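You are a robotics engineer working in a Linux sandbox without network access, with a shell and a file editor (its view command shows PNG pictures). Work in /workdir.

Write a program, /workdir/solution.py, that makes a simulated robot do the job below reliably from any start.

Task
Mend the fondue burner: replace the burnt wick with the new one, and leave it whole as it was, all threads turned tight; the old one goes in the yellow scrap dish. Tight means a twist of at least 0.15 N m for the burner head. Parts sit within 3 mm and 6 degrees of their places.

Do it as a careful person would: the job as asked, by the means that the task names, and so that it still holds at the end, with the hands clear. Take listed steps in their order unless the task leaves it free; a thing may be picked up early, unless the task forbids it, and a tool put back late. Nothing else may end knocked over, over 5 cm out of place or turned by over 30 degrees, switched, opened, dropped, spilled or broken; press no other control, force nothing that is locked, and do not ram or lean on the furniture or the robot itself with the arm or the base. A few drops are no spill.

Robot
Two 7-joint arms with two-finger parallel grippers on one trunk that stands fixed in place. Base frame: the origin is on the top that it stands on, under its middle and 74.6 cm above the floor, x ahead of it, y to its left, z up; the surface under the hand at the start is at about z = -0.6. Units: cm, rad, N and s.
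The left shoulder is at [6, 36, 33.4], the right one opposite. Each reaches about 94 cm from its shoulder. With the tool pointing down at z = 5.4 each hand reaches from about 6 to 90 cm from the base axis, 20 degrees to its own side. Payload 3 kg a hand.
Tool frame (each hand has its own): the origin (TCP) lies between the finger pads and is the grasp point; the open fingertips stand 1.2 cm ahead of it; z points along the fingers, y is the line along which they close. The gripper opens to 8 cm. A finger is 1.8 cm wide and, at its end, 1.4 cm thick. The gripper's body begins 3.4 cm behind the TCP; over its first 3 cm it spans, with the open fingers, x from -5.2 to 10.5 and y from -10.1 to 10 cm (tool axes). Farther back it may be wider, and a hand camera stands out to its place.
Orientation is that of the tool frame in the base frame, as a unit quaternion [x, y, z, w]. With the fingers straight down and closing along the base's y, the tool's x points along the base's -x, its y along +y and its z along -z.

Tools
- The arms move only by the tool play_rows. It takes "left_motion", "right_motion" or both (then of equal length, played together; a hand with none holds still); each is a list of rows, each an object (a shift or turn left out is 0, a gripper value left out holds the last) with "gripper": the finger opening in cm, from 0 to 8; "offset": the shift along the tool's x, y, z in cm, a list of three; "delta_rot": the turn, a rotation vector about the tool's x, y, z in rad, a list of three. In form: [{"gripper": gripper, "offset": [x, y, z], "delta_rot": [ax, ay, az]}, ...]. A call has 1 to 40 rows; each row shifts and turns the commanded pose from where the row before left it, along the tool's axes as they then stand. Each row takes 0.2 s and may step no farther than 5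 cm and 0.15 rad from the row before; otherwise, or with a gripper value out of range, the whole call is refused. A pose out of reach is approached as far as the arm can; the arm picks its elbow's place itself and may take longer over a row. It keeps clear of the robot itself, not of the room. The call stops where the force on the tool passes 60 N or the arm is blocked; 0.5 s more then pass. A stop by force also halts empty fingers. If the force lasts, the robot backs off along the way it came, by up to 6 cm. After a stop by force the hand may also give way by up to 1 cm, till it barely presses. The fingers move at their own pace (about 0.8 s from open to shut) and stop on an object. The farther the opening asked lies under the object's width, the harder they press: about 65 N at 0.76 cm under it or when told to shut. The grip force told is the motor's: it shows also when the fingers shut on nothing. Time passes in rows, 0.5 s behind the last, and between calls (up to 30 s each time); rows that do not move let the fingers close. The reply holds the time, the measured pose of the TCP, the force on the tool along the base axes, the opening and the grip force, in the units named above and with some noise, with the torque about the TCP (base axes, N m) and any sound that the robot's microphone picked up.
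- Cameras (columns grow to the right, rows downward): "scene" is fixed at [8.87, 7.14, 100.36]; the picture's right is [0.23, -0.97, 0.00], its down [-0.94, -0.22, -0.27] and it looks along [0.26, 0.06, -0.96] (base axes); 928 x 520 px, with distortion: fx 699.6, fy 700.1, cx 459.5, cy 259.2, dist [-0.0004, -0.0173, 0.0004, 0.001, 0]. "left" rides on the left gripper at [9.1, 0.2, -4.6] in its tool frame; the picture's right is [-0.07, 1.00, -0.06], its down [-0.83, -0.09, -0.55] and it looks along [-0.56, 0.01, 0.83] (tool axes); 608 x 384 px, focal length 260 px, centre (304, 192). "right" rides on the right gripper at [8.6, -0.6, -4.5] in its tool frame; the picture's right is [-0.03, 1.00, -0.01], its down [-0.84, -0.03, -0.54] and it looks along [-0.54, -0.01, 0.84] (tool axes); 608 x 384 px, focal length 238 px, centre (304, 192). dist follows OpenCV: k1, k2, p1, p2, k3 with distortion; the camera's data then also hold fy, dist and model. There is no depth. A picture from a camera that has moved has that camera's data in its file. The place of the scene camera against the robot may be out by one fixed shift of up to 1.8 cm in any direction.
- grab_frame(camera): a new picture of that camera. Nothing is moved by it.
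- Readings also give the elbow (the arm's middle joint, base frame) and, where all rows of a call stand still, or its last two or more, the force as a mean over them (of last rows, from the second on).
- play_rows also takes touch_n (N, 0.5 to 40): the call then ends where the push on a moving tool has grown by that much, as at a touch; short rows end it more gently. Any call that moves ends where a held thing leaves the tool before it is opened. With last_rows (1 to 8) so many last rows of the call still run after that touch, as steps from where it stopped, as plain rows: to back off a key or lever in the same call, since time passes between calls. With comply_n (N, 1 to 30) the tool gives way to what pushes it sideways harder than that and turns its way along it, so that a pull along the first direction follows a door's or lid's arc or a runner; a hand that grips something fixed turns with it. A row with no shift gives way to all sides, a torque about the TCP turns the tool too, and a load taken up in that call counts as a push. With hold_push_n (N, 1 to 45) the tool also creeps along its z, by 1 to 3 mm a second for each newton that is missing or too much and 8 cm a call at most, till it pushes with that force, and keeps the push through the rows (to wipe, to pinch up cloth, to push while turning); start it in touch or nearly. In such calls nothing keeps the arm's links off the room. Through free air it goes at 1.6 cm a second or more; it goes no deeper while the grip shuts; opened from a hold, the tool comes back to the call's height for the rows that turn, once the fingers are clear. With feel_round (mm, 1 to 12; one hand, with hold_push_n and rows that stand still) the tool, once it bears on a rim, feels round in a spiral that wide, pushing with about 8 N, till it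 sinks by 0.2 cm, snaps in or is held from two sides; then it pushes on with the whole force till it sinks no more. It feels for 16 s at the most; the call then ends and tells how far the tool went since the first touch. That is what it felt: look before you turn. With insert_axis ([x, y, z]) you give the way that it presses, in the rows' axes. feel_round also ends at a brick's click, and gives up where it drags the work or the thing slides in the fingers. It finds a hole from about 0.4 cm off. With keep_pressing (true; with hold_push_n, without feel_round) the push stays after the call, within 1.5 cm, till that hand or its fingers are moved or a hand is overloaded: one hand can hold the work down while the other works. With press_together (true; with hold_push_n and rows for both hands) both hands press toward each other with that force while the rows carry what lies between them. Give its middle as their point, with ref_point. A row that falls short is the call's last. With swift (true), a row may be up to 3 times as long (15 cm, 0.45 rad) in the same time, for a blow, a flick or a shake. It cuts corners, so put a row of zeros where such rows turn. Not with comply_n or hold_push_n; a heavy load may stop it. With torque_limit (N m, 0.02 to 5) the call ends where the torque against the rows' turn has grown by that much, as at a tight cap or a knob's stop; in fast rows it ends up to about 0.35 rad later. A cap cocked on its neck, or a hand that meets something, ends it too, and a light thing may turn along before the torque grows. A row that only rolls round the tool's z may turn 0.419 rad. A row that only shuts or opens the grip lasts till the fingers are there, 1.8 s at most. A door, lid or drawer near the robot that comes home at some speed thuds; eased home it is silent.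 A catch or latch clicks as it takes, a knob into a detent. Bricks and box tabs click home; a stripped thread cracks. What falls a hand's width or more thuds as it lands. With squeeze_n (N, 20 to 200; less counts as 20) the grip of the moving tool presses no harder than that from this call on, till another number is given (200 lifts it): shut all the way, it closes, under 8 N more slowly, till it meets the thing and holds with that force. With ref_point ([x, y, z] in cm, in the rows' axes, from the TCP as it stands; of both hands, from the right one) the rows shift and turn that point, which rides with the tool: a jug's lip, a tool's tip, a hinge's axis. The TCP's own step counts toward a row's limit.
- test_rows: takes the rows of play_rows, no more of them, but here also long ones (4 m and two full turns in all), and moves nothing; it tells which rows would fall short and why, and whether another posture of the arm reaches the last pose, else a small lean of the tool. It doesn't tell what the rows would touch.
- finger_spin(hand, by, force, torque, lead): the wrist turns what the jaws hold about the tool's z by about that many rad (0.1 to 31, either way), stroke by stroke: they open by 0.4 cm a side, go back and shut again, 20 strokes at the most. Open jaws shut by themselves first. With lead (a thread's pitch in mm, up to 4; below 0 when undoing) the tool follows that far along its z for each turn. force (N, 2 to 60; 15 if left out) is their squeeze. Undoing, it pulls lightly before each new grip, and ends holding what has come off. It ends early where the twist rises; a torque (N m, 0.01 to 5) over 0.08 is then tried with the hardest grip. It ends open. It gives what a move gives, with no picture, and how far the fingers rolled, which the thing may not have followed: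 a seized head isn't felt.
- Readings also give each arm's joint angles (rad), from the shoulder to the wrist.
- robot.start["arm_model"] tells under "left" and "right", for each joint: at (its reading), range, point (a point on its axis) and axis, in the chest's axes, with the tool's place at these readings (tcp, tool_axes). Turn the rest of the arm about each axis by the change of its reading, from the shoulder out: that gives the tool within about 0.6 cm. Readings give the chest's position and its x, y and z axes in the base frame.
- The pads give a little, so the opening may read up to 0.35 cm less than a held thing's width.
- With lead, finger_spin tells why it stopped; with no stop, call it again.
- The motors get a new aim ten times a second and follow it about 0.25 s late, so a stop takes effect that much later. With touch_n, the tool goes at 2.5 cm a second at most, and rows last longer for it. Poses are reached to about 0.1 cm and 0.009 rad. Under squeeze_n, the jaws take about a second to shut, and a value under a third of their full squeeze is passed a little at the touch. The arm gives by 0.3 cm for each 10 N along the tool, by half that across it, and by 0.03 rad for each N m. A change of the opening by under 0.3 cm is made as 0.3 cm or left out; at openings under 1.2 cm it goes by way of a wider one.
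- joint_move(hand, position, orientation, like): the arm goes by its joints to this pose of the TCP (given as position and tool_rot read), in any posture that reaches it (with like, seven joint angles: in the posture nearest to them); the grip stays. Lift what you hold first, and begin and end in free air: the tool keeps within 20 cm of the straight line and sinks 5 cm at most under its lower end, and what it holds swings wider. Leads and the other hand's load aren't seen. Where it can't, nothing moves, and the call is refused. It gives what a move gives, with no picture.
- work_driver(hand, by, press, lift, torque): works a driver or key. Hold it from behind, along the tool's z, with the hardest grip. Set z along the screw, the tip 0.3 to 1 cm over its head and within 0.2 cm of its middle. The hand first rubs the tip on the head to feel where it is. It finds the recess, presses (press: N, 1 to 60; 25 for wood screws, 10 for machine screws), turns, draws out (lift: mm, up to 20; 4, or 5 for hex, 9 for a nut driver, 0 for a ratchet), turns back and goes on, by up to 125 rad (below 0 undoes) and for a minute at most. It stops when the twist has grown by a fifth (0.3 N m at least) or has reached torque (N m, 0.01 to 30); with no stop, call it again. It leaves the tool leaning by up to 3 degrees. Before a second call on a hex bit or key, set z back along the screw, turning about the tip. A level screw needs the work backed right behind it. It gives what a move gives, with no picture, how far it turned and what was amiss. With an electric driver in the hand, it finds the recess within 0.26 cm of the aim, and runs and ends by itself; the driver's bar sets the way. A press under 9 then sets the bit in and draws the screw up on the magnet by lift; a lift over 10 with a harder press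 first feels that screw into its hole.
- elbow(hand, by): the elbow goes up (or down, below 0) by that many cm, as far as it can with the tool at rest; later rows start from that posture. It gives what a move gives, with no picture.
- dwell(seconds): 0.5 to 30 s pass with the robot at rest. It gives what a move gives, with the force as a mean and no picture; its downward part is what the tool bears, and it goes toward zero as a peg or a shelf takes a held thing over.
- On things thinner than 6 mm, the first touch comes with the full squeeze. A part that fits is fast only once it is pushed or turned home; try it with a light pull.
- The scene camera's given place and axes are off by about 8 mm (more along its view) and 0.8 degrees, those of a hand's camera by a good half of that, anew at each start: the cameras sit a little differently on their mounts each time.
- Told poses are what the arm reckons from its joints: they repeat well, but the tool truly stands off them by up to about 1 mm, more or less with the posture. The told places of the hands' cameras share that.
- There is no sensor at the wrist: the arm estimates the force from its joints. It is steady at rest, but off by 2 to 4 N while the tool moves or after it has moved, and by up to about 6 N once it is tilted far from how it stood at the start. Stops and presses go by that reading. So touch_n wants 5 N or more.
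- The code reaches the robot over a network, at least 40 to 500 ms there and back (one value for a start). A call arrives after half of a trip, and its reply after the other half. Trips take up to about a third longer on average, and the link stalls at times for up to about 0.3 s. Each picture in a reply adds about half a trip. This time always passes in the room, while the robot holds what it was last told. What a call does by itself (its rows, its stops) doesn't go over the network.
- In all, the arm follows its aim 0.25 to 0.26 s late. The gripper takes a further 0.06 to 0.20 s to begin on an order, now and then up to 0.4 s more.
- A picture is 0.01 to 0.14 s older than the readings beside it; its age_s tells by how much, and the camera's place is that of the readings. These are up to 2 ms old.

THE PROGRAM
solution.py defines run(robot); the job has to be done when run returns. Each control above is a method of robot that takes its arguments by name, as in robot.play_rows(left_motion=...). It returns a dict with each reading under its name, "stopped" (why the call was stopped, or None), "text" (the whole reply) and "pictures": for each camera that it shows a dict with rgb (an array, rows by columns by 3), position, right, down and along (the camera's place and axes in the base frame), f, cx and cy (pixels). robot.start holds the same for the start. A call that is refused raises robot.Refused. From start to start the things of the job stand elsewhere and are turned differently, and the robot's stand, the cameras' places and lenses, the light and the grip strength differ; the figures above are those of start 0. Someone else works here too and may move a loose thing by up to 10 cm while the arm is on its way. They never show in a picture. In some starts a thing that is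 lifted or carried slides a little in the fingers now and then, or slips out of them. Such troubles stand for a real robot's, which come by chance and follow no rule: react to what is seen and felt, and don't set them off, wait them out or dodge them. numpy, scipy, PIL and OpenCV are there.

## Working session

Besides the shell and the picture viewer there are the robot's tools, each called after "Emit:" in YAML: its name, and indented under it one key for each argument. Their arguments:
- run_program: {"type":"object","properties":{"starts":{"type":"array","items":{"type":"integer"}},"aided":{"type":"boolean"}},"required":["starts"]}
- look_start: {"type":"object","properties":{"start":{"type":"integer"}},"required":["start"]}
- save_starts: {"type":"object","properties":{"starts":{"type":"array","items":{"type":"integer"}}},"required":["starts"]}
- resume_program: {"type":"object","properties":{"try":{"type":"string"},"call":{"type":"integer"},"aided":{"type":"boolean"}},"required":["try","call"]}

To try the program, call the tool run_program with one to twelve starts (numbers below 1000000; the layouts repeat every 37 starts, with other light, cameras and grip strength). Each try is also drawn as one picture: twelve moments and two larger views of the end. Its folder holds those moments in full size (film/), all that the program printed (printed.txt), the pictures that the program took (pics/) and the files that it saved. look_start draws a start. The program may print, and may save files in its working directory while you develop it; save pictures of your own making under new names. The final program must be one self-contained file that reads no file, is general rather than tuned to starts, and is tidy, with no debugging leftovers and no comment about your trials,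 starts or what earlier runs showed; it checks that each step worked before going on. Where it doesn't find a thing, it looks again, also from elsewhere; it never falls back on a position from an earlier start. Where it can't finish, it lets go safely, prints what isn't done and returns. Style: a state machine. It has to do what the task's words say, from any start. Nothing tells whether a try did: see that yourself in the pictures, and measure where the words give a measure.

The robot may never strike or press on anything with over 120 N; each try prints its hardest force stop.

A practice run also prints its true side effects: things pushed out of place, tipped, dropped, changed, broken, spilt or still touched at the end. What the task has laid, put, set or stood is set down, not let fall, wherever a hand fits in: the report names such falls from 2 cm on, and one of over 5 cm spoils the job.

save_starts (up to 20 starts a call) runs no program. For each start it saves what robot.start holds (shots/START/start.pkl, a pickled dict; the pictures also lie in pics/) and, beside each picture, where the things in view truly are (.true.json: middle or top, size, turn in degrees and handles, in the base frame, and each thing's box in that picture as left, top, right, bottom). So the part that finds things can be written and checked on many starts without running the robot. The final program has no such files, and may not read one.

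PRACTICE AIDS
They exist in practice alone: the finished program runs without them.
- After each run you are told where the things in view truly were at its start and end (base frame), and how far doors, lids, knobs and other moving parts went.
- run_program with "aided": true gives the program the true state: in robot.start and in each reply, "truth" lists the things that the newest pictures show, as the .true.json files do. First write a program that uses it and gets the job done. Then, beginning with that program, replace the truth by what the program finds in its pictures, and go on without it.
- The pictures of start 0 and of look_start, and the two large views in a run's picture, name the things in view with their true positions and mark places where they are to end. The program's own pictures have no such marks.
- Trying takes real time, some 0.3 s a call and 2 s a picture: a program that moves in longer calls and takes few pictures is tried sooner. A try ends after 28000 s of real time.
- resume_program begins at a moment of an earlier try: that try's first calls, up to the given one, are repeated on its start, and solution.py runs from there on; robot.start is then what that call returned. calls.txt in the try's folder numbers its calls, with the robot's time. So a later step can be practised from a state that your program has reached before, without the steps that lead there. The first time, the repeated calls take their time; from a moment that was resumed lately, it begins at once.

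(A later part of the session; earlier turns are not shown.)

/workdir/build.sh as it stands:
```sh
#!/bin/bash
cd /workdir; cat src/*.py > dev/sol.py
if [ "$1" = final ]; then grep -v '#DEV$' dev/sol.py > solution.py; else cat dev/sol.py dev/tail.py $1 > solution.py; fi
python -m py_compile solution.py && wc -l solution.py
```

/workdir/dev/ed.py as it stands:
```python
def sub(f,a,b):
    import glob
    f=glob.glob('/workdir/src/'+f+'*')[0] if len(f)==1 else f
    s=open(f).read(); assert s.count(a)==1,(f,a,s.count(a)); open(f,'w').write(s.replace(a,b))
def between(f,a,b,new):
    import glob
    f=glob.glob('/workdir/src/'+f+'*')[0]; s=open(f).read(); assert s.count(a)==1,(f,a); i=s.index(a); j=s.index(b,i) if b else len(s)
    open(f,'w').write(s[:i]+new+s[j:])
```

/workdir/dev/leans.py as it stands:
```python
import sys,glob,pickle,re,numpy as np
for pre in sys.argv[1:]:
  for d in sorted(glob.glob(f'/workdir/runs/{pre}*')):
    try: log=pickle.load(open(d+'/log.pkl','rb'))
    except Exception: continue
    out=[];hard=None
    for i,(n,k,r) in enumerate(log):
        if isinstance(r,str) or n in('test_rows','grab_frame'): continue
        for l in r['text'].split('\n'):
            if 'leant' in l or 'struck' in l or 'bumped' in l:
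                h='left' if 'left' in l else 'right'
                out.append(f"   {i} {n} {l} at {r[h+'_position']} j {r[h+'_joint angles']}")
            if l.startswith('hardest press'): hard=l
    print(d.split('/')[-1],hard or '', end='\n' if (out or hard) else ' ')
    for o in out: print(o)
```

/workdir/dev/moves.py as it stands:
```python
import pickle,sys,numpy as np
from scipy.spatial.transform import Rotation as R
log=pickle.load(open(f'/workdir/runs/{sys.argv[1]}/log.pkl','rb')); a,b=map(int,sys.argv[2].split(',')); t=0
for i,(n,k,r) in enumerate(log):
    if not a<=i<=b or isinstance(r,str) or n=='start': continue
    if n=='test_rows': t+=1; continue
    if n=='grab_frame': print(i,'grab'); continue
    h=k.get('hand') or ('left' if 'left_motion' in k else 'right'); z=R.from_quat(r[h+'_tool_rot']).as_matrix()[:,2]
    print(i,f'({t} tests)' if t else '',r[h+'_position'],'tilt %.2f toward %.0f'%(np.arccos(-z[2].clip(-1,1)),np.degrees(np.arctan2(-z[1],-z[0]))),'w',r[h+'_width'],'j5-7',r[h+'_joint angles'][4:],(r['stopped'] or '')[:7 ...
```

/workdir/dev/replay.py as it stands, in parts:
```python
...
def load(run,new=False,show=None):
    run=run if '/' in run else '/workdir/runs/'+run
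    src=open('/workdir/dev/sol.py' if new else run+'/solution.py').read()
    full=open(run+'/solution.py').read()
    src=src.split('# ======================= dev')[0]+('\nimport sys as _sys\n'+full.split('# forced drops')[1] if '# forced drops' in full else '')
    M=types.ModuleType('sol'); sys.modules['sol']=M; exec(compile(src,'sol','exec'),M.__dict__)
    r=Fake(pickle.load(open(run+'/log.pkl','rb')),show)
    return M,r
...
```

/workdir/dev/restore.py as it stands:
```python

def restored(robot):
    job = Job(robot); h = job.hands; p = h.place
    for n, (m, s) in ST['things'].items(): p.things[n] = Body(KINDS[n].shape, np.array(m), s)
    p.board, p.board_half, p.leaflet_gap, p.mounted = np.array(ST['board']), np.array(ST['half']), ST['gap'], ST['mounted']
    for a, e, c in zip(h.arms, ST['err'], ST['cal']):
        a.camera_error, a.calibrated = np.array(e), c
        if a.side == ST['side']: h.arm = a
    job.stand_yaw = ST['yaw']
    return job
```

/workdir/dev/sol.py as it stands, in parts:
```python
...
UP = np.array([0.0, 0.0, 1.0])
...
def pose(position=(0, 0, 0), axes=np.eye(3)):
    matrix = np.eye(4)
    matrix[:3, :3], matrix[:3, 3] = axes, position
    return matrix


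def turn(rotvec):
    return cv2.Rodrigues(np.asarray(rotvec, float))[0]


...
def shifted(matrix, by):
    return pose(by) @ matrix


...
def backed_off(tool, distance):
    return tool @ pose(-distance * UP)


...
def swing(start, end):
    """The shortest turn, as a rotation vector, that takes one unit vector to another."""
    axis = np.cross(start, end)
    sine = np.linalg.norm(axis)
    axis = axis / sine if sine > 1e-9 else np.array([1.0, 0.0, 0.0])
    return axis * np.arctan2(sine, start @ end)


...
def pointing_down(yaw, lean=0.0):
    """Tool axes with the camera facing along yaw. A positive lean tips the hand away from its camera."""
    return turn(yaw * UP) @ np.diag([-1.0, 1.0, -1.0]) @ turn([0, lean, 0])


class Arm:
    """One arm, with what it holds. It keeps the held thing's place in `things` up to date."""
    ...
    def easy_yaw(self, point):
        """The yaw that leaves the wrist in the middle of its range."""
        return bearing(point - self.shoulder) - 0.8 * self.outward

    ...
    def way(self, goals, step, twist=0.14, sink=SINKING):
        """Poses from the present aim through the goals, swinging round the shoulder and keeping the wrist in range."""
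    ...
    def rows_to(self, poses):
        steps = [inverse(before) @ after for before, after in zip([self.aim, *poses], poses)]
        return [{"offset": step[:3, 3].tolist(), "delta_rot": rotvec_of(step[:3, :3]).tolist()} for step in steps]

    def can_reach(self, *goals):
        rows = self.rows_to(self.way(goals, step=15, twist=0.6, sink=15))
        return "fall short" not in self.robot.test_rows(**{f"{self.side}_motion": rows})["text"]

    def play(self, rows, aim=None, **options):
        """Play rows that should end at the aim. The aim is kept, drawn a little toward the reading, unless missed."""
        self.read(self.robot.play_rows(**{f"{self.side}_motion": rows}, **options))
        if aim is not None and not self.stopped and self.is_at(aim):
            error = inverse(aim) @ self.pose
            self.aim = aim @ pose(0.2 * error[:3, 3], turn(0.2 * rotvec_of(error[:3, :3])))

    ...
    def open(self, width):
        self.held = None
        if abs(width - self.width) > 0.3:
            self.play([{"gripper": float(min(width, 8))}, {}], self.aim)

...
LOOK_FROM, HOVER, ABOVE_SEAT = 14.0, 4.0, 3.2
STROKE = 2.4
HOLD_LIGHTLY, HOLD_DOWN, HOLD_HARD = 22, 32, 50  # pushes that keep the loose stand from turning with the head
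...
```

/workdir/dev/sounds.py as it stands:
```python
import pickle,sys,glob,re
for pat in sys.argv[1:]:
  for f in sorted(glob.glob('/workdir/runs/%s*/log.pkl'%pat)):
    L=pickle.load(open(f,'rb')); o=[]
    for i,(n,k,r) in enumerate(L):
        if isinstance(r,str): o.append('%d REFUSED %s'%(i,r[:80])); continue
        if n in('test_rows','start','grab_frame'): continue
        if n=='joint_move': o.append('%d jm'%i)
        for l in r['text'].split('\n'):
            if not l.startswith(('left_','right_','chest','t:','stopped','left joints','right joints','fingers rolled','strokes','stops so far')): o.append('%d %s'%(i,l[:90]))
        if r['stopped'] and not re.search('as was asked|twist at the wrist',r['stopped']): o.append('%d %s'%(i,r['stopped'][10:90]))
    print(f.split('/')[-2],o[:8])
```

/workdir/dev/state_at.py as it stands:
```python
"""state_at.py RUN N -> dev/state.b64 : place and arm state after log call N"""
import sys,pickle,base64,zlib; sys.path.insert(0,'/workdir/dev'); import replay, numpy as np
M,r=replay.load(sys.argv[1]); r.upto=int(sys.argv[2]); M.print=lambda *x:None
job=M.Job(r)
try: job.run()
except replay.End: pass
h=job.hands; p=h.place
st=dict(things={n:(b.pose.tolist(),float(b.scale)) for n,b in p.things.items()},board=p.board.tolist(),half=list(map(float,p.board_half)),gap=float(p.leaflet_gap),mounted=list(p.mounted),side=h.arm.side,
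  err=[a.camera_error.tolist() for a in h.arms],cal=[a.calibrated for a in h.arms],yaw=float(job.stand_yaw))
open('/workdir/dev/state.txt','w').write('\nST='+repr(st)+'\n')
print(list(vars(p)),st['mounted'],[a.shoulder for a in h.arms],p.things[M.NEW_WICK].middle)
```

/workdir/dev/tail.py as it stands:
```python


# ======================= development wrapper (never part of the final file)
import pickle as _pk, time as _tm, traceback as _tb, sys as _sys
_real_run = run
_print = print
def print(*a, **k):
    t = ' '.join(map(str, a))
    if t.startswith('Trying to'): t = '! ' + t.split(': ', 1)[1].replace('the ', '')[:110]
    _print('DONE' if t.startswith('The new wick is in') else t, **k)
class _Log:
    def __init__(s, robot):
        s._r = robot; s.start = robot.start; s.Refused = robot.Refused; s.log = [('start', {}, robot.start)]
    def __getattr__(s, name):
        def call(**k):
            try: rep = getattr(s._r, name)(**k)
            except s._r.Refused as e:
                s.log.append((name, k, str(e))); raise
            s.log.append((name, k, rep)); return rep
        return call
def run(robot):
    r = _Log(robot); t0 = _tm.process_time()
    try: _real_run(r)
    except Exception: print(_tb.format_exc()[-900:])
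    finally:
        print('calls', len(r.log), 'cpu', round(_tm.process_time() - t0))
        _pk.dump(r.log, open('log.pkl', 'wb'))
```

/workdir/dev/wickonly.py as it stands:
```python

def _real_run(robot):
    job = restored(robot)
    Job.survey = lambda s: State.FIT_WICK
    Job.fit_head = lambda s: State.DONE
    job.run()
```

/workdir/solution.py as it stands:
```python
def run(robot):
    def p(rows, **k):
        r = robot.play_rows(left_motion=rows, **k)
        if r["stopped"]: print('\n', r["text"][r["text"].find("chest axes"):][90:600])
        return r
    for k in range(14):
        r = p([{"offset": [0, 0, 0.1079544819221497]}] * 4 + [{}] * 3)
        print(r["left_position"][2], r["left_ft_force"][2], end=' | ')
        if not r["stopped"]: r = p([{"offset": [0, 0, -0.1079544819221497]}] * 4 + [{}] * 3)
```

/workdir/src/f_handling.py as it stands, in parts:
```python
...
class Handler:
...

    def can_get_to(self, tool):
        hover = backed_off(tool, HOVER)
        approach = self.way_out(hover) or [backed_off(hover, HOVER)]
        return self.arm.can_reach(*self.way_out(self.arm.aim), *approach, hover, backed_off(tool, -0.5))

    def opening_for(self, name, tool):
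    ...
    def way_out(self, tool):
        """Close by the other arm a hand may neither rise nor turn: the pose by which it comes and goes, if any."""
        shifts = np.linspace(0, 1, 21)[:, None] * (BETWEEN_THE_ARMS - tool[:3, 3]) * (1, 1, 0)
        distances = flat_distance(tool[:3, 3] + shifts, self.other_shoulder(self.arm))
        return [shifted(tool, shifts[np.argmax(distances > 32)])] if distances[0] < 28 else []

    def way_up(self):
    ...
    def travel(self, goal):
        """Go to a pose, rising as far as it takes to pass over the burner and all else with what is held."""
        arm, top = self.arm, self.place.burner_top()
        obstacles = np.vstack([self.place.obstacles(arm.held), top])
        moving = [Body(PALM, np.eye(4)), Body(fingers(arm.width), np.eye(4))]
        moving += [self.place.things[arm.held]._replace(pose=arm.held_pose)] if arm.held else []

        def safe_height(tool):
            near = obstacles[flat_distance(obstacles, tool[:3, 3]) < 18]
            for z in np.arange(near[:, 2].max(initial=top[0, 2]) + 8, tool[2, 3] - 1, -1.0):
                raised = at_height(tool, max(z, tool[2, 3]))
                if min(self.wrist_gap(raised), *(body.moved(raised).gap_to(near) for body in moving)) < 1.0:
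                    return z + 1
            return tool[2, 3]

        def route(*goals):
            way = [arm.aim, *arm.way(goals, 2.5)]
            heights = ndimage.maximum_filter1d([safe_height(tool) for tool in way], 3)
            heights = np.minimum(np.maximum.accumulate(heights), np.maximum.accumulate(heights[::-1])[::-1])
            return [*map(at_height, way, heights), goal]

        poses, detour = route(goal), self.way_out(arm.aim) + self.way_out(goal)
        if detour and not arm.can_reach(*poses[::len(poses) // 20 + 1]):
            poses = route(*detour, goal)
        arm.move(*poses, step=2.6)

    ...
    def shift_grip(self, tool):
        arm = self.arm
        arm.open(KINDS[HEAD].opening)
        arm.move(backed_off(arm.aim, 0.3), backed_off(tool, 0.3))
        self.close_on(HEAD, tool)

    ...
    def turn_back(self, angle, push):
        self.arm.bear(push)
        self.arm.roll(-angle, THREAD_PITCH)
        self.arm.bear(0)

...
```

```bash
cd /workdir && python - <<'E'
import pickle
log=pickle.load(open('/workdir/runs/068_start292/log.pkl','rb'))
for i in (136,203):
    t=log[i][2]['text']; print(i,[l for l in t.split('\n') if not l.startswith(('right_','chest','left_joint','left_tool'))])
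E
python dev/replay.py 068_start292 -c 150,235 2>&1 | grep " bear\| roll\| shut" | cut -c1-110 | awk '{print $1,substr($4,1,5),$5,$6,$7,$9,$10,$11,$13}' | paste - - | cut -c1-150
```

```text
136 ['t: 302.9', 'left_position: [24.47, 4.62, 6.98]', 'left_ft_force: [0.5, 0.5, 0.3]', 'left_wrist_torque: [0.08, 0.0, -0.01]', 'left_width: 2.44', 'left_grip_force: 60.1', 'left_elbow: [16.01, 28.0, 63.4]', "left joints allow a turn about the tool's z of: [3.491, -2.967]", 'stops so far: 1, the hardest at 72 N', 'stopped in row 2 (left hand): the force on the tool passed its limit at 72 N (the readings are from after the stop); the commanded pose is now the measured one']
203 ['t: 450.5', 'left_position: [24.46, 4.49, 7.38]', 'left_ft_force: [1.1, 0.8, 1.0]', 'left_mean force: [-5.18, 5.54, 26.95]', 'left_wrist_torque: [0.05, 0.04, -0.03]', 'left_width: 2.41', 'left_grip_force: 59.9', 'left_elbow: [14.4, 27.49, 63.81]', "left joints allow a turn about the tool's z of: [2.443, -4.887]", 'stops so far: 2, the hardest at 117 N', 'stopped in row 6 (left hand): the force on the tool passed its limit at 117 N (the readings are from after the stop); the commanded pose is now the measured one']
158 shut< [24.44, 4.51, 6.95] [0.3, 0.9, 0.5] 0.14	164 shut< [24.46, 4.58, 6.94] [0.5, -0.4, -0.2] -0.09
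165 bear< [24.46, 4.57, 6.93] [-3.5, 7.4, 27.9] -0.02	166 roll< [24.59, 4.53, 7.04] [2.5, 1.8, 15.1] -0.09
167 bear< [24.59, 4.53, 7.04] [3.7, -0.3, 5.9] -0.05	168 bear< [24.56, 4.53, 7.04] [3.4, -1.4, 2.9] -0.01
174 shut< [24.33, 4.52, 7.08] [0.9, 0.0, 1.7] -0.03	175 bear< [24.34, 4.52, 7.08] [-1.9, 5.1, 20.3] -0.03
176 roll< [24.53, 4.49, 7.18] [4.7, -0.2, 6.9] 0.03	177 bear< [24.48, 4.5, 7.19] [3.9, -1.6, 3.6] -0.06
183 shut< [24.34, 4.59, 7.18] [0.4, -1.0, -0.1] -0.01	184 bear< [24.35, 4.59, 7.18] [-2.7, 4.9, 18.6] -0.01
185 roll< [24.29, 4.57, 7.28] [-0.4, 2.4, 9.1] 0.05	186 bear< [24.29, 4.57, 7.28] [0.5, 1.4, 5.7] 0.05
187 bear< [24.29, 4.57, 7.28] [1.2, -0.7, -0.5] 0.05	193 shut< [24.51, 4.46, 7.29] [1.0, 1.6, 1.1] 0.04
194 bear< [24.51, 4.45, 7.29] [-2.0, 6.6, 18.9] 0.04	195 roll< [24.37, 4.39, 7.32] [-3.1, -1.0, 6.4] 0.01
196 bear< [24.38, 4.41, 7.32] [-2.4, -1.3, 3.6] 0.03	202 shut< [24.51, 4.56, 7.36] [1.5, -2.2, 0.4] 0.08
203 bear< [24.46, 4.49, 7.38] [1.1, 0.8, 1.0] -0.03	204 bear< [24.46, 4.45, 7.31] [-2.1, 5.3, 17.3] 0.04
205 roll< [24.42, 4.5, 7.31] [-3.2, 1.7, 6.2] 0.02	206 bear< [24.42, 4.44, 7.31] [-0.8, 1.6, 11.7] -0.12
207 bear< [24.4, 4.42, 7.4] [1.1, -1.0, -0.7] -0.08	213 shut< [24.51, 4.49, 7.3] [1.5, -2.0, 0.1] -0.07
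214 bear< [24.52, 4.47, 7.3] [-0.1, 1.9, 19.0] -0.05	215 roll< [24.56, 4.47, 7.3] [-0.7, 0.8, 13.4] 0.03
216 bear< [24.52, 4.51, 7.3] [0.1, -2.2, 3.5] 0.06	
```

```bash
cd /workdir && python dev/state_at.py 068_start292 202 >/dev/null; cat > dev/spike.py <<'E'

def _real_run(robot):
    job = restored(robot); h = job.hands; arm = h.arm; rng = np.random.default_rng(1)
    home = arm.aim[:3, 3].copy(); play = Arm.play
    def spy(s, rows, aim=None, **o):
        play(s, rows, aim, **o)
        if 'limit' in s.stopped: _print(' SPIKE', _sys._getframe(1).f_code.co_name, s.stopped[11:16], s.stopped.split('limit at ')[1][:6], end=' ')
    Arm.play = spy
    for k in range(50):
        _print(k, end=',')
        h.shift_grip(pose(home, pointing_down(arm.easy_yaw(home) - STROKE / 2 + rng.uniform(-0.3, 0.3))))
        h.turn_back(0.3, HOLD_LIGHTLY if k % 2 else 45)
E
./build.sh "dev/state.txt dev/restore.py dev/spike.py"
```

```text
1923 solution.py
```

Emit:
resume_program:
  try: "068_start292"
  call: 202

```text
start 292: the program ran to its end; ended at 1463 s after 539 calls; force stops 0; side effects: fb head is still touched; picture: runs/071_start292/film.png
truly, at the start (base frame, cm): new wick middle [12.7, 23.3, 0.5], turned -142.0 degrees; snuffer middle [24.6, 4.6, 6.9], turned -103.0 degrees; pot support middle [25.6, 4.3, 9.2], turned -103.0 degrees; burner head middle [24.6, 4.6, 4.5], turned -103.0 degrees; yellow scrap dish top [31.2, 27.6, 0.7], turned -99.0 degrees; fondue burner leaflet middle [53.1, 7.1, 12.4], turned -98.0 degrees; scrap dish middle [31.2, 27.6, 1.3], turned 81.0 degrees
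truly, at the end (base frame, cm): new wick middle [12.7, 23.3, 0.5], turned -142.0 degrees; snuffer middle [16.9, -7.3, 1.6], turned -129.0 degrees; pot support middle [25.0, -18.0, 0.8], turned -90.0 degrees; burner head middle [24.5, 4.5, 4.9], turned -118.0 degrees; burner stand middle [24.5, 4.6, 4.9], turned -100.0 degrees; green work board middle [24.6, 4.5, -0.3], turned -103.0 degrees; scrap dish middle [31.3, 27.6, 1.3], turned 81.0 degrees; fondue burner leaflet middle [53.1, 7.1, 12.4], turned -98.0 degrees
0,1,2,3,4,5,6,7,8,9,10,11,12,13,14,15,16,17,18,19,20,21,22,23,24,25,26,27,28,29,30,31,32,33,34,35,36,37,38,39,40,41,42,43,44,45,46,47,48,49,calls 540 cpu 2
```

```bash
cd /workdir && python - <<'E'
import sys; sys.path.insert(0,'dev')
from ed import *
sub('f','''        """Close by the other arm a hand may neither rise nor turn: the pose by which it comes and goes, if any."""
''','''        """Close by the other arm a hand is hemmed in: the upright pose by which it comes and goes, if any."""
''')
sub('f','''        return [shifted(tool, shifts[np.argmax(distances > 32)])] if distances[0] < 28 else []
''','''        righting = swing(tool[:3, 2], -UP)
        point = tool[:3, 3] + shifts[np.argmax(distances > 32)] + HOVER * np.linalg.norm(righting) * UP
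        return [pose(point, turn(righting) @ tool[:3, :3])] if distances[0] < 28 else []
''')
sub('f','''    def can_get_to(self, tool):
''','''    def can_get_to(self, tool):
        """Whether the arm gets to a pose, and away again."""
''')
sub('f','''        return self.arm.can_reach(*self.way_out(self.arm.aim), *approach, hover, backed_off(tool, -0.5))
''','''        return self.arm.can_reach(*self.way_out(self.arm.aim), *approach, hover, backed_off(tool, -0.5),
                                  hover, *approach)
''')
sub('f','''not arm.can_reach(*poses[::len(poses) // 20 + 1]):''','''not arm.can_reach(*poses[::len(poses) // 20 + 1], goal, *self.way_out(goal)):''')
E
python dev/state_at.py 068_start276 252; ./build.sh "dev/state.txt dev/restore.py dev/wickonly.py"; cp solution.py /tmp/a.py
cat > dev/out.py <<'E'

def _real_run(robot):
    job = restored(robot); h = job.hands; arm = h.arm
    rows = arm.rows_to(arm.way(h.way_out(arm.aim), step=15, twist=0.6, sink=15))
    print(robot.test_rows(right_motion=rows)['text'][:200])
    h.travel(h.way_out(arm.aim)[0]); print(arm.pose[:3, 3], arm.joints)
E
./build.sh "dev/state.txt dev/restore.py dev/out.py"
```

```text
['things', 'mounted', 'board', 'board_half', 'leaflet_gap', 'mirages'] [] [array([ 5.99, 36.  , 33.42]), array([  5.99, -36.  ,  33.42])] [13.03 24.32  1.18]
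1921 solution.py
1921 solution.py
```

Emit:
resume_program:
  try: "068_start276"
  call: 285

```text
start 276: the program ran to its end; ended at 551 s after 3 calls; force stops 0; side effects: fb wick is still touched; picture: runs/072_start276/film.png
truly, at the start (base frame, cm): new wick middle [13.0, 24.2, 1.5], turned -164.0 degrees; snuffer middle [31.0, 9.1, 7.6], turned -82.0 degrees; pot support middle [32.2, 9.3, 10.0], turned -82.0 degrees; burner head middle [31.0, 9.1, 5.1], turned -82.0 degrees; yellow scrap dish top [29.2, 27.0, 1.1], turned -172.0 degrees; fondue burner leaflet middle [57.9, 17.5, 12.8], turned -79.0 degrees; burner stand middle [31.0, 9.1, 5.6], turned -82.0 degrees; scrap dish middle [29.2, 27.0, 1.7], turned 8.0 degrees; green work board middle [31.0, 9.1, 0.1], turned -82.0 degrees
truly, at the end (base frame, cm): new wick middle [25.4, 7.9, 6.8], turned -158.0 degrees; snuffer middle [23.6, -2.9, 2.1], turned -147.0 degrees; pot support middle [36.5, -14.4, 1.3], turned -90.0 degrees; burner head middle [36.5, -1.1, 2.6], turned -135.0 degrees; burnt wick middle [29.4, 27.1, 2.5], turned -90.0 degrees; yellow scrap dish top [29.2, 27.1, 1.1], turned -172.0 degrees; burner stand middle [31.1, 9.2, 5.6], turned -82.0 degrees; green work board middle [31.0, 9.2, 0.1], turned -82.0 degrees; scrap dish middle [29.2, 27.1, 1.7], turned 8.0 degrees; fondue burner leaflet middle [57.9, 17.5, 12.8], turned -79.0 degrees
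every row is in reach
[25.02  8.88  8.21] [ 1.705  0.351 -0.482  2.424  0.401  0.426 -1.08 ]
calls 4 cpu 0
```

```bash
cd /workdir && cp /tmp/a.py solution.py
```

```text
(no output)
```

Emit:
resume_program:
  try: "068_start276"
  call: 252

```text
start 276: the program ran to its end; ended at 636 s after 75 calls; force stops 0; side effects: none; picture: runs/073_start276/film.png
truly, at the start (base frame, cm): new wick middle [13.0, 24.2, 1.5], turned -164.0 degrees; snuffer middle [31.0, 9.1, 7.6], turned -82.0 degrees; pot support middle [32.2, 9.3, 10.0], turned -82.0 degrees; burner head middle [31.0, 9.1, 5.1], turned -82.0 degrees; yellow scrap dish top [29.2, 27.0, 1.1], turned -172.0 degrees; fondue burner leaflet middle [57.9, 17.5, 12.8], turned -79.0 degrees; burner stand middle [31.0, 9.1, 5.6], turned -82.0 degrees; scrap dish middle [29.2, 27.0, 1.7], turned 8.0 degrees; green work board middle [31.0, 9.1, 0.1], turned -82.0 degrees
truly, at the end (base frame, cm): new wick middle [31.1, 9.3, 4.1], turned -175.0 degrees; snuffer middle [23.6, -2.9, 2.1], turned -147.0 degrees; pot support middle [36.5, -14.4, 1.3], turned -90.0 degrees; burner head middle [36.5, -1.1, 2.6], turned -135.0 degrees; burnt wick middle [29.4, 27.1, 2.5], turned -90.0 degrees; yellow scrap dish top [29.2, 27.1, 1.1], turned -172.0 degrees; burner stand middle [31.1, 9.2, 5.6], turned -82.0 degrees; green work board middle [31.0, 9.2, 0.1], turned -82.0 degrees; scrap dish middle [29.2, 27.1, 1.7], turned 8.0 degrees; fondue burner leaflet middle [57.9, 17.5, 12.8], turned -79.0 degrees
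DONE
calls 76 cpu 11
```

```bash
cd /workdir && python dev/moves.py 073_start276 0,150 | cut -c1-190 | head -24; python dev/replay.py 068_start232 -c 20,470 2>&1 | grep -B3 -A1 ">>> .*no room" | cut -c1-210
```

```text
3 (2 tests) [11.9, 17.68, 14.71] tilt 0.50 toward -100 w 4.39 j5-7 [-1.424, 0.012, -1.864]  
4 grab
22 (17 tests) [11.91, 17.67, 14.7] tilt 0.50 toward -100 w 4.81 j5-7 [-1.424, 0.014, -1.866]  
24 (1 tests) [12.55, 22.71, 6.19] tilt 0.44 toward -74 w 4.81 j5-7 [-0.386, -0.077, -1.007]  
25 grab
28 (2 tests) [11.69, 22.01, 6.32] tilt 0.62 toward -106 w 4.81 j5-7 [-2.154, 0.433, 1.204]  
29  [12.11, 23.61, 3.98] tilt 0.62 toward -106 w 4.81 j5-7 [-2.18, 0.452, 1.187]  
30  [12.33, 24.27, 3.01] tilt 0.62 toward -106 w 4.81 j5-7 [-2.19, 0.457, 1.182]  
31  [12.34, 24.27, 3.01] tilt 0.62 toward -106 w 3.44 j5-7 [-2.19, 0.456, 1.182]  
32  [11.78, 22.45, 5.71] tilt 0.62 toward -106 w 3.44 j5-7 [-2.161, 0.442, 1.197]  
35 (2 tests) [29.86, -4.13, 7.09] tilt 0.59 toward -120 w 3.4 j5-7 [-2.496, 0.501, 1.611]  
36 grab
38 (1 tests) [29.9, -4.05, 7.16] tilt 0.59 toward -120 w 3.4 j5-7 [-2.485, 0.49, 1.606]  
39  [29.93, -4.02, 4.71] tilt 0.59 toward -120 w 3.4 j5-7 [-2.541, 0.565, 1.555]  
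40  [29.95, -4.05, 3.86] tilt 0.59 toward -120 w 3.4 j5-7 [-2.566, 0.579, 1.559] stopped in row 12 (right hand): the force on the tool changed by as mu 
41  [29.95, -4.05, 3.86] tilt 0.59 toward -120 w 4.41 j5-7 [-2.567, 0.579, 1.559]  
42  [28.76, -6.0, 7.19] tilt 0.59 toward -120 w 4.41 j5-7 [-2.508, 0.524, 1.552]  
43  [28.76, -5.9, 44.03] tilt 0.59 toward -120 w 4.41 j5-7 [-0.733, 0.901, 0.41]  
44  [28.82, -6.02, 44.05] tilt 0.60 toward -120 w 4.41 j5-7 [0.241, 0.721, -0.311]  
45  [38.33, -55.78, 43.93] tilt 0.01 toward 7 w 4.41 j5-7 [-0.291, 1.417, -0.515]  
46  [38.34, -55.78, 43.93] tilt 0.01 toward 7 w 4.41 j5-7 [-0.291, 1.417, -0.515]  
47  [31.07, 9.23, 43.84] tilt 0.01 toward 39 w 4.41 j5-7 [0.028, 1.335, -0.822]  
49 (1 tests) [29.82, -4.15, 17.46] tilt 0.01 toward 50 w 4.41 j5-7 [0.026, 0.581, -0.836]  
50 grab
296 test right right hand would fall short: row 5 (row 5: the arm would meet the other arm; short by 3.3 cm and 0.0 rad; another posture of the arm reaches the last pose)
297 test right right hand would fall short: row 5, 6, 7 (row 5: joint 3, 7 at its end (1 is at the shoulder); short by 1.4 cm and 0.279 rad; another posture of the arm reaches the last 
298 test right right hand would fall short: row 7 (row 7: the arm would meet the other arm; short by 6.6 cm and 0.0 rad; another posture of the arm reaches the last pose)
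   >>> 298 Trying to put the burnt wick in the scrap dish: there is no room for the right hand there.
299 t548 r move<back_away<safely [23.16, 5.3, 12.32] F [0.3, -0.8, -0.8] Tz -0.12 w 3.27 j3,7 1.957 -1.237  
--
315 test right right hand would fall short: row 5 (row 5: the arm would meet the other arm; short by 3.2 cm and 0.0 rad; another posture of the arm reaches the last pose)
316 test right right hand would fall short: row 5, 6, 7 (row 5: joint 3, 7 at its end (1 is at the shoulder); short by 1.4 cm and 0.279 rad; another posture of the arm reaches the last 
317 test right right hand would fall short: row 7 (row 7: the arm would meet the other arm; short by 5.5 cm and 0.0 rad; another posture of the arm reaches the last pose)
   >>> 317 Trying to put the burnt wick in the scrap dish: there is no room for the right hand there.
318 t551 r move<back_away<safely [23.2, 5.35, 15.48] F [-1.2, -0.4, -0.8] Tz -0.12 w 3.27 j3,7 1.71 -1.127  
--
334 test right right hand would fall short: row 5 (row 5: the arm would meet the other arm; short by 3.3 cm and 0.0 rad; another posture of the arm reaches the last pose)
335 test right right hand would fall short: row 5, 6, 7 (row 5: joint 3, 7 at its end (1 is at the shoulder); short by 1.5 cm and 0.279 rad; another posture of the arm reaches the last 
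336 test right right hand would fall short: row 7 (row 7: the arm would meet the other arm; short by 4.3 cm and 0.0 rad; another posture of the arm reaches the last pose)
   >>> 336 Trying to put the burnt wick in the scrap dish: there is no room for the right hand there.
337 t554 r move<back_away<safely [23.19, 5.36, 18.71] F [0.4, 0.6, -2.0] Tz -0.26 w 3.27 j3,7 1.419 -1.124  
--
408 t674 r lift<pick_up<pick_up_upright<fit [22.27, 19.6, 7.23] F [-0.9, -0.7, -1.6] Tz -0.14 w 3.3 j3,7 0.452 -0.675  
411 t678 r move<travel<lower_onto_seat<fit [23.08, 5.16, 15.48] F [-0.2, -0.9, -0.9] Tz -0.04 w 3.27 j3,7 0.599 -0.766  
412 grab right look<look<lower_onto_seat<fit<fit_wick
   >>> 412 Trying to put the new wick in: there is no room for the right hand there.
413 t680 r move<back_away<safely [23.03, 5.19, 18.72] F [-1.7, 0.7, 0.6] Tz -0.1 w 3.27 j3,7 0.602 -0.836  
```

```bash
cd /workdir && python dev/leans.py 072 073; ./build.sh
```

```text
072_start276  073_start276  1903 solution.py
```

Emit:
run_program:
  starts: [276,387,424,461,498,366,403,306,215,226]
  aided: false

```text
start 276: the simulator could not run this start; take another

start 387: the simulator could not run this start; take another

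start 424: the simulator could not run this start; take another

start 461: the simulator could not run this start; take another

start 498: the simulator could not run this start; take another

start 366: the simulator could not run this start; take another

start 403: the simulator could not run this start; take another

start 306: the simulator could not run this start; take another

start 215: the simulator could not run this start; take another

start 226: the simulator could not run this start; take another
```

```bash
cd /workdir; python dev/leans.py 074 | cut -c1-300; python dev/sounds.py 074 | cut -c1-300
```

```text
(no output)
```

```bash
cd /workdir && df -h . /tmp | cat; free -m; du -sh runs shots dev 2>/dev/null; ps aux --sort=-rss | head -6 | cut -c1-180; ls runs | tail -4
```

```text
Filesystem      Size  Used Avail Use% Mounted on
/dev/vda        252G   17G   65G  21% /
/dev/vda        252G   17G   65G  21% /
               total        used        free      shared  buff/cache   available
Mem:            3984         350        3651          13         214        3634
Swap:              0           0           0
14G	runs
244M	shots
1.2G	dev
USER       PID %CPU %MEM    VSZ   RSS TTY      STAT START   TIME COMMAND
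root         1  0.4  0.3  66696 14564 ?        S<Ll Jan04   7:05 /process_api --firecracker-init --addr 0.0.0.0:2024 --max-ws-buffer-size 32768 --block-local-connections --log-vsoc
agent      449  0.0  0.1   6352  5240 ?        Ss   Jan04   0:00 bash /dev/fd/3
agent    19190  0.0  0.1   7112  4196 ?        R    19:14   0:00 ps aux --sort=-rss
agent    19183  0.0  0.0   6352  3444 ?        S    19:14   0:00 bash /dev/fd/3
074_start403
074_start424
074_start461
074_start498
```

```bash
cd /workdir && ls -la runs/074_start276 runs/074_start226
```

```text
runs/074_start226:
total 140
drwxr-xr-x   4 agent agent  4096 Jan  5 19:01 .
drwxr-xr-x 248 agent agent 12288 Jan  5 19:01 ..
drwxr-xr-x   2 agent agent 20480 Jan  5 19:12 .link
drwxr-xr-x   2 agent agent  4096 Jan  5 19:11 pics
-rw-r--r--   1 agent agent    20 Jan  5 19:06 printed.txt
-rw-r--r--   1 agent agent 90696 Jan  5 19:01 solution.py

runs/074_start276:
total 136
drwxr-xr-x   4 agent agent  4096 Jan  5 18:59 .
drwxr-xr-x 248 agent agent 12288 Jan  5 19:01 ..
drwxr-xr-x   2 agent agent 20480 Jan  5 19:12 .link
drwxr-xr-x   2 agent agent  4096 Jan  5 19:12 pics
-rw-r--r--   1 agent agent   123 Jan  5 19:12 printed.txt
-rw-r--r--   1 agent agent 90696 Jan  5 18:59 solution.py
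```

Emit:
run_program:
  starts: [276,387]
  aided: false

```text
start 276: the program ran to its end; ended at 1039 s after 508 calls; force stops 0; side effects: none; picture: runs/075_start276/film.png
truly, at the start (base frame, cm): new wick middle [13.0, 24.2, 1.5], turned -164.0 degrees; snuffer middle [31.0, 9.1, 7.6], turned -82.0 degrees; pot support middle [32.2, 9.3, 10.0], turned -82.0 degrees; burner head middle [31.0, 9.1, 5.1], turned -82.0 degrees; yellow scrap dish top [29.2, 27.0, 1.1], turned -172.0 degrees; fondue burner leaflet middle [57.9, 17.5, 12.8], turned -79.0 degrees; burner stand middle [31.0, 9.1, 5.6], turned -82.0 degrees; scrap dish middle [29.2, 27.0, 1.7], turned 8.0 degrees; green work board middle [31.0, 9.1, 0.1], turned -82.0 degrees
truly, at the end (base frame, cm): snuffer middle [31.3, 9.1, 7.6], turned -12.0 degrees; pot support middle [32.5, 9.3, 10.0], turned -82.0 degrees; burner head middle [31.3, 9.2, 5.1], turned 119.0 degrees; burnt wick middle [29.4, 26.8, 2.5], turned -90.0 degrees; yellow scrap dish top [29.2, 27.1, 1.1], turned -172.0 degrees
loosen 30 19 3 2 -0
tight 37 -0.06 46 50 53 59 62 81
turned -0.01
DONE
calls 509 cpu 92

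start 387: the program ran to its end; ended at 1004 s after 700 calls; force stops 0; side effects: none; picture: runs/075_start387/film.png
truly, at the start (base frame, cm): new wick middle [12.0, 24.8, 1.0], turned -171.0 degrees; snuffer middle [31.0, 9.1, 7.6], turned -82.0 degrees; pot support middle [32.2, 9.3, 10.0], turned -82.0 degrees; burner head middle [31.0, 9.1, 5.1], turned -82.0 degrees; yellow scrap dish top [29.2, 27.0, 1.1], turned -172.0 degrees; fondue burner leaflet middle [57.9, 17.5, 12.8], turned -79.0 degrees; burner stand middle [31.0, 9.1, 5.6], turned -82.0 degrees; green work board middle [31.0, 9.1, 0.1], turned -82.0 degrees; scrap dish middle [29.2, 27.0, 1.7], turned 8.0 degrees
truly, at the end (base frame, cm): snuffer middle [31.0, 9.1, 7.6], turned -22.0 degrees; pot support middle [32.2, 9.2, 10.0], turned -83.0 degrees; burner head middle [31.1, 9.1, 5.1], turned 149.0 degrees; burnt wick middle [29.2, 27.2, 2.5], turned -91.0 degrees; yellow scrap dish top [29.2, 27.0, 1.1], turned -172.0 degrees
loosen 48 55 54 36 16 3 16
! there is no room for right hand there.
tight 39 -0.09 28 34 43 43 54 69
turned -0.02
DONE
calls 701 cpu 110
```

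```bash
cd /workdir && python dev/leans.py 075 | cut -c1-300; echo; for d in runs/074*; do echo "$d: $(cat $d/printed.txt | tr '\n' '|' | cut -c1-250)"; done; python dev/moves.py 075_start387 300,520 | cut -c1-170 | head -24
```

```text
075_start276  075_start387  

runs/074_start215: loosen 29 9 7 -8 8|! burner head slipped out of fingers.|lift burner head 0.4 0.21|! burner head slipped out of fingers.|
runs/074_start226: loosen 29 26 17 9 7|
runs/074_start276: loosen 29 26 15 8 12|! right hand did not get to where it was sent: out of reach.|! there is no room for right hand there.|
runs/074_start306: loosen 30 33 19 19 7|
runs/074_start366: loosen 44 77 56 30 17 12|
runs/074_start387: loosen 48 36 42 25 15 19|! there is no room for right hand there.|
runs/074_start403: loosen 31 6 -3 -2 -3|
runs/074_start424: loosen 49 19 43 59 41 14 10 14|
runs/074_start461: loosen 29 14 12 11 7|
runs/074_start498: loosen 47 43 71 44 24 3 14|
328 (28 tests) [13.53, 16.54, 17.52] tilt 0.50 toward -80 w 4.38 j5-7 [-0.874, 0.028, -2.875]  
330 (1 tests) [23.73, 8.26, 44.1] tilt 0.00 toward -85 w 4.38 j5-7 [-0.515, 1.463, -3.269]  
331  [23.72, 8.27, 44.09] tilt 0.00 toward -85 w 4.38 j5-7 [-0.515, 1.463, -3.269]  
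332  [23.73, 8.27, 44.04] tilt 0.00 toward -40 w 4.38 j5-7 [-0.058, 1.326, -3.646]  
333  [38.56, -55.79, 43.99] tilt 0.00 toward -173 w 4.38 j5-7 [-0.264, 1.403, -0.545]  
334  [38.58, -55.78, 43.98] tilt 0.00 toward -173 w 4.38 j5-7 [-0.264, 1.403, -0.545]  
335  [31.47, 9.21, 44.02] tilt 0.00 toward 143 w 4.38 j5-7 [0.033, 1.332, -0.831]  
338 (2 tests) [17.21, 20.44, 14.67] tilt 0.50 toward -40 w 4.38 j5-7 [0.75, 0.508, 1.346]  
339 grab
409 (69 tests) [17.21, 20.44, 14.68] tilt 0.50 toward -40 w 4.78 j5-7 [0.749, 0.508, 1.346]  
411 (1 tests) [12.55, 22.49, 7.43] tilt 0.60 toward -80 w 4.78 j5-7 [0.089, -0.335, -0.571]  
412  [12.52, 22.6, 6.17] tilt 0.60 toward -80 w 4.78 j5-7 [0.086, -0.356, -0.578]  
413 grab
478 (64 tests) [12.53, 22.56, 6.01] tilt 0.60 toward -80 w 4.78 j5-7 [0.084, -0.36, -0.578]  
479  [12.32, 24.1, 3.7] tilt 0.60 toward -80 w 4.78 j5-7 [0.091, -0.367, -0.59]  
480  [12.19, 24.74, 2.67] tilt 0.60 toward -80 w 4.78 j5-7 [0.093, -0.368, -0.593]  
481  [12.18, 24.75, 2.72] tilt 0.60 toward -80 w 3.42 j5-7 [0.093, -0.368, -0.593]  
482  [12.48, 22.91, 5.46] tilt 0.60 toward -80 w 3.42 j5-7 [0.08, -0.361, -0.574]  
487 (4 tests) [20.29, 13.33, 7.15] tilt 0.60 toward -120 w 3.42 j5-7 [0.178, -0.504, 0.241]  
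488 grab
491 (2 tests) [20.3, 13.35, 7.2] tilt 0.60 toward -120 w 3.42 j5-7 [0.192, -0.504, 0.225]  
492  [20.27, 13.36, 4.69] tilt 0.60 toward -120 w 3.42 j5-7 [0.124, -0.552, 0.314]  
493  [20.29, 13.32, 3.84] tilt 0.60 toward -120 w 3.42 j5-7 [0.021, -0.569, 0.443] stopped in row 12 (right hand): the force on the tool changed by as mu 
494  [20.3, 13.33, 3.83] tilt 0.60 toward -120 w 4.42 j5-7 [0.021, -0.569, 0.443]  
```

Emit:
run_program:
  starts: [424,461,498,366,403,306,215,226]
  aided: false

```text
start 424: the program ran to its end; ended at 973 s after 528 calls; force stops 0; side effects: none; picture: runs/076_start424/film.png
truly, at the start (base frame, cm): new wick middle [13.3, 24.2, 1.6], turned -164.0 degrees; snuffer middle [31.0, 9.1, 7.6], turned -82.0 degrees; pot support middle [32.2, 9.3, 10.0], turned -82.0 degrees; burner head middle [31.0, 9.1, 5.1], turned -82.0 degrees; yellow scrap dish top [29.2, 27.0, 1.1], turned -172.0 degrees; fondue burner leaflet middle [57.9, 17.5, 12.8], turned -79.0 degrees; scrap dish middle [29.2, 27.0, 1.7], turned 8.0 degrees; burner stand middle [31.0, 9.1, 5.6], turned -82.0 degrees; green work board middle [31.0, 9.1, 0.1], turned -82.0 degrees
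truly, at the end (base frame, cm): snuffer middle [31.0, 9.1, 7.6], turned -22.0 degrees; pot support middle [32.2, 9.2, 10.0], turned -82.0 degrees; burner head middle [31.1, 9.1, 5.1], turned 48.0 degrees; burnt wick middle [29.3, 27.2, 2.5], turned -90.0 degrees; yellow scrap dish top [29.2, 27.1, 1.1], turned -172.0 degrees
loosen 49 43 28 52 31 7 22
tight 53 0.02 49 50 54 57 61 70
turned -0.0
DONE
calls 529 cpu 104

start 461: the program ran to its end; ended at 946 s after 492 calls; force stops 0; side effects: none; picture: runs/076_start461/film.png
truly, at the start (base frame, cm): new wick middle [13.0, 24.2, 1.5], turned -171.0 degrees; snuffer middle [31.0, 9.1, 7.6], turned -82.0 degrees; pot support middle [32.2, 9.3, 10.0], turned -82.0 degrees; burner head middle [31.0, 9.1, 5.1], turned -82.0 degrees; yellow scrap dish top [29.2, 27.0, 1.1], turned -172.0 degrees; fondue burner leaflet middle [57.9, 17.5, 12.8], turned -79.0 degrees; burner stand middle [31.0, 9.1, 5.6], turned -82.0 degrees; green work board middle [31.0, 9.1, 0.1], turned -82.0 degrees
truly, at the end (base frame, cm): snuffer middle [31.5, 9.2, 7.6], turned -112.0 degrees; pot support middle [32.5, 9.5, 10.0], turned -82.0 degrees; burner head middle [31.4, 9.3, 5.1], turned 119.0 degrees; burnt wick middle [29.2, 27.2, 2.5], turned -70.0 degrees; yellow scrap dish top [29.2, 27.1, 1.1], turned -172.0 degrees
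loosen 29 16 12 7 -7
! right hand did not get to where it was sent: out of reach.
tight 34 -0.11 17 16 12 24 42 66
turned 0.01
DONE
calls 493 cpu 75

start 498: the program ran to its end; ended at 1059 s after 556 calls; force stops 0; side effects: none; picture: runs/076_start498/film.png
truly, at the start (base frame, cm): new wick middle [12.2, 24.0, 1.0], turned -169.0 degrees; snuffer middle [31.0, 9.1, 7.6], turned -82.0 degrees; pot support middle [32.2, 9.3, 10.0], turned -82.0 degrees; burner head middle [31.0, 9.1, 5.1], turned -82.0 degrees; yellow scrap dish top [29.2, 27.0, 1.1], turned -172.0 degrees; fondue burner leaflet middle [57.9, 17.5, 12.8], turned -79.0 degrees; burner stand middle [31.0, 9.1, 5.6], turned -82.0 degrees; green work board middle [31.0, 9.1, 0.1], turned -82.0 degrees
truly, at the end (base frame, cm): snuffer middle [31.0, 9.1, 7.6], turned -24.0 degrees; pot support middle [32.2, 9.1, 10.0], turned -84.0 degrees; burner head middle [31.0, 9.0, 5.1], turned 105.0 degrees; burnt wick middle [29.3, 27.1, 2.5], turned -90.0 degrees; yellow scrap dish top [29.2, 27.0, 1.1], turned -172.0 degrees
loosen 49 40 79 55 9 8 6
! right hand did not get to where it was sent: stopped in row 3 (right hand): arm was blocked (arm near robot's 
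While getting clear: the right hand did not get to where it was sent: stopped in row 3 (right hand): the arm was blocked (arm near the robot's body); the commanded pose is now the measured one.
tight 27 -0.03 29 24 24 27 36 72
turned -0.03
DONE
calls 557 cpu 88

start 366: the program ran to its end; ended at 1346 s after 652 calls; force stops 0; side effects: none; picture: runs/076_start366/film.png
truly, at the start (base frame, cm): new wick middle [12.5, 23.4, 0.5], turned -143.0 degrees; snuffer middle [24.6, 4.6, 6.9], turned -103.0 degrees; pot support middle [25.6, 4.4, 9.2], turned -103.0 degrees; burner head middle [24.6, 4.6, 4.5], turned -103.0 degrees; yellow scrap dish top [31.2, 27.7, 0.7], turned -99.0 degrees; fondue burner leaflet middle [53.1, 7.1, 12.4], turned -98.0 degrees; burner stand middle [24.6, 4.6, 4.9], turned -103.0 degrees
truly, at the end (base frame, cm): snuffer middle [24.8, 5.9, 6.9], turned -46.0 degrees; pot support middle [24.3, 6.9, 9.2], turned 16.0 degrees; burner head middle [24.7, 5.8, 4.5], turned 69.0 degrees; burnt wick middle [31.2, 27.7, 2.1], turned -90.0 degrees; yellow scrap dish top [31.2, 27.7, 0.7], turned -99.0 degrees
! pot support slipped out of fingers.
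loosen 49 66 34 33 4
loosen 52 17 2 8 4
tight 36 -0.04 21 20 22 23 37 63
! pot support slipped out of fingers.
! pot support slipped out of fingers.
turned -0.91
DONE
calls 653 cpu 131

start 403: the program ran to its end; ended at 1061 s after 521 calls; force stops 0; side effects: none; picture: runs/076_start403/film.png
truly, at the start (base frame, cm): new wick middle [12.8, 23.2, 0.5], turned -140.0 degrees; snuffer middle [24.6, 4.6, 6.9], turned -103.0 degrees; pot support middle [25.6, 4.4, 9.2], turned -103.0 degrees; burner head middle [24.6, 4.6, 4.5], turned -103.0 degrees; yellow scrap dish top [31.2, 27.7, 0.7], turned -99.0 degrees; fondue burner leaflet middle [53.1, 7.1, 12.4], turned -98.0 degrees; scrap dish middle [31.2, 27.7, 1.3], turned 81.0 degrees
truly, at the end (base frame, cm): snuffer middle [24.8, 4.8, 6.9], turned -113.0 degrees; pot support middle [25.8, 4.4, 9.2], turned -113.0 degrees; burner head middle [24.8, 4.8, 4.5], turned 26.0 degrees; burnt wick middle [31.2, 27.3, 2.1], turned -90.0 degrees; yellow scrap dish top [31.2, 27.6, 0.7], turned -99.0 degrees
loosen 26 11 7 5 -1
tight 43 0.01 41 46 51 52 60 66
turned -0.18
DONE
calls 522 cpu 99

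start 306: the program ran to its end; ended at 1009 s after 547 calls; force stops 0; side effects: none; picture: runs/076_start306/film.png
truly, at the start (base frame, cm): new wick middle [16.6, 25.3, 2.5], turned 141.0 degrees; snuffer middle [23.1, 5.6, 7.8], turned -98.0 degrees; pot support middle [24.2, 5.5, 10.0], turned -98.0 degrees; burner head middle [23.1, 5.6, 5.4], turned -98.0 degrees; yellow scrap dish top [30.1, 29.1, 1.5], turned -96.0 degrees; fondue burner leaflet middle [52.9, 15.6, 13.2], turned -101.0 degrees; scrap dish middle [30.1, 29.1, 2.1], turned 84.0 degrees
truly, at the end (base frame, cm): snuffer middle [23.1, 5.8, 7.8], turned -109.0 degrees; pot support middle [24.3, 5.6, 10.0], turned -98.0 degrees; burner head middle [23.2, 5.7, 5.4], turned 2.0 degrees; burnt wick middle [30.1, 29.2, 2.9], turned -90.0 degrees; yellow scrap dish top [30.1, 29.1, 1.5], turned -96.0 degrees
loosen 31 30 22 25 5
! new wick is no longer where it was.
tight 41 -0.1 29 40 40 59 60 64
turned 0.0
DONE
calls 548 cpu 103

start 215: the program ran to its end; ended at 874 s after 444 calls; force stops 0; side effects: none; picture: runs/076_start215/film.png
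truly, at the start (base frame, cm): new wick middle [18.1, 21.8, 0.8], turned 67.0 degrees; snuffer middle [35.5, 5.6, 7.5], turned -84.0 degrees; pot support middle [36.7, 5.7, 9.9], turned -84.0 degrees; burner head middle [35.5, 5.6, 5.0], turned -84.0 degrees; yellow scrap dish top [35.2, 28.5, 0.9], turned -84.0 degrees; fondue burner leaflet middle [62.7, 20.3, 12.6], turned -84.0 degrees; burner stand middle [35.5, 5.6, 5.4], turned -84.0 degrees; green work board middle [35.5, 5.6, -0.1], turned -84.0 degrees; scrap dish middle [35.2, 28.5, 1.5], turned 96.0 degrees
truly, at the end (base frame, cm): snuffer middle [35.5, 5.7, 7.5], turned -86.0 degrees; pot support middle [36.6, 5.7, 9.9], turned -86.0 degrees; burner head middle [35.5, 5.7, 5.0], turned 66.0 degrees; burnt wick middle [35.4, 28.3, 2.3], turned -70.0 degrees; yellow scrap dish top [35.2, 28.5, 0.9], turned -84.0 degrees
loosen 31 9 6 16 13
tight 24 0.0 13 8 10 16 46 63
turned -0.04
DONE
calls 445 cpu 80

start 226: the program ran to its end; ended at 1041 s after 515 calls; force stops 0; side effects: none; picture: runs/076_start226/film.png
truly, at the start (base frame, cm): new wick middle [13.2, 18.3, 1.2], turned -35.0 degrees; snuffer middle [29.1, 1.8, 7.3], turned -89.0 degrees; pot support middle [30.2, 1.9, 9.7], turned -89.0 degrees; burner head middle [29.1, 1.8, 4.8], turned -89.0 degrees; yellow scrap dish top [30.2, 26.7, 0.7], turned 6.0 degrees; fondue burner leaflet middle [58.3, 10.9, 12.4], turned -89.0 degrees; scrap dish middle [30.2, 26.7, 1.4], turned -174.0 degrees
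truly, at the end (base frame, cm): snuffer middle [29.1, 1.7, 7.3], turned -88.0 degrees; pot support middle [30.2, 1.8, 9.7], turned -88.0 degrees; burner head middle [29.0, 1.8, 4.8], turned 21.0 degrees; burnt wick middle [30.2, 26.7, 2.2], turned -70.0 degrees; yellow scrap dish top [30.2, 26.7, 0.7], turned 6.0 degrees
loosen 27 18 14 3 7
tight 34 0.01 20 21 20 19 50 73
turned 0.0
DONE
calls 516 cpu 91
```

```bash
cd /workdir; python dev/leans.py 076 | cut -c1-300; echo; python dev/sounds.py 076 | sed "s/'[0-9]* jm',\? \?//g" | cut -c1-300
```

```text
076_start215  076_start226  076_start306  076_start366  076_start403  076_start424  076_start461  076_start498  

076_start215 []
076_start226 []
076_start306 []
076_start366 ['72  row 10 (left hand): the held thing left the tool; the commanded pose is now the', '566  row 5 (left hand): the held thing left the tool; the commanded pose is now the ', '586  row 5 (left hand): the held thing left the tool; the commanded pose is now the ']
076_start403 []
076_start424 []
076_start461 ['1 head pan, tilt: [0.243, 1.148]', '2 head pan, tilt: [0.243, 1.148]', '3 head pan, tilt: [0.243, 1.148]', '4 head pan, tilt: [0.243, 1.148]', '7 head pan, tilt: [0.243, 1.148]', '8 head pan, tilt: [0.243, 1.148]', '9 head pan, tilt: [0.243, 1.148]', '11 head pan, tilt: [0.243, 1.148]
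076_start498 ["359  row 3 (right hand): the arm was blocked (arm near the robot's body); the comman", "361  row 3 (right hand): the arm was blocked (arm near the robot's body); the comman"]
```

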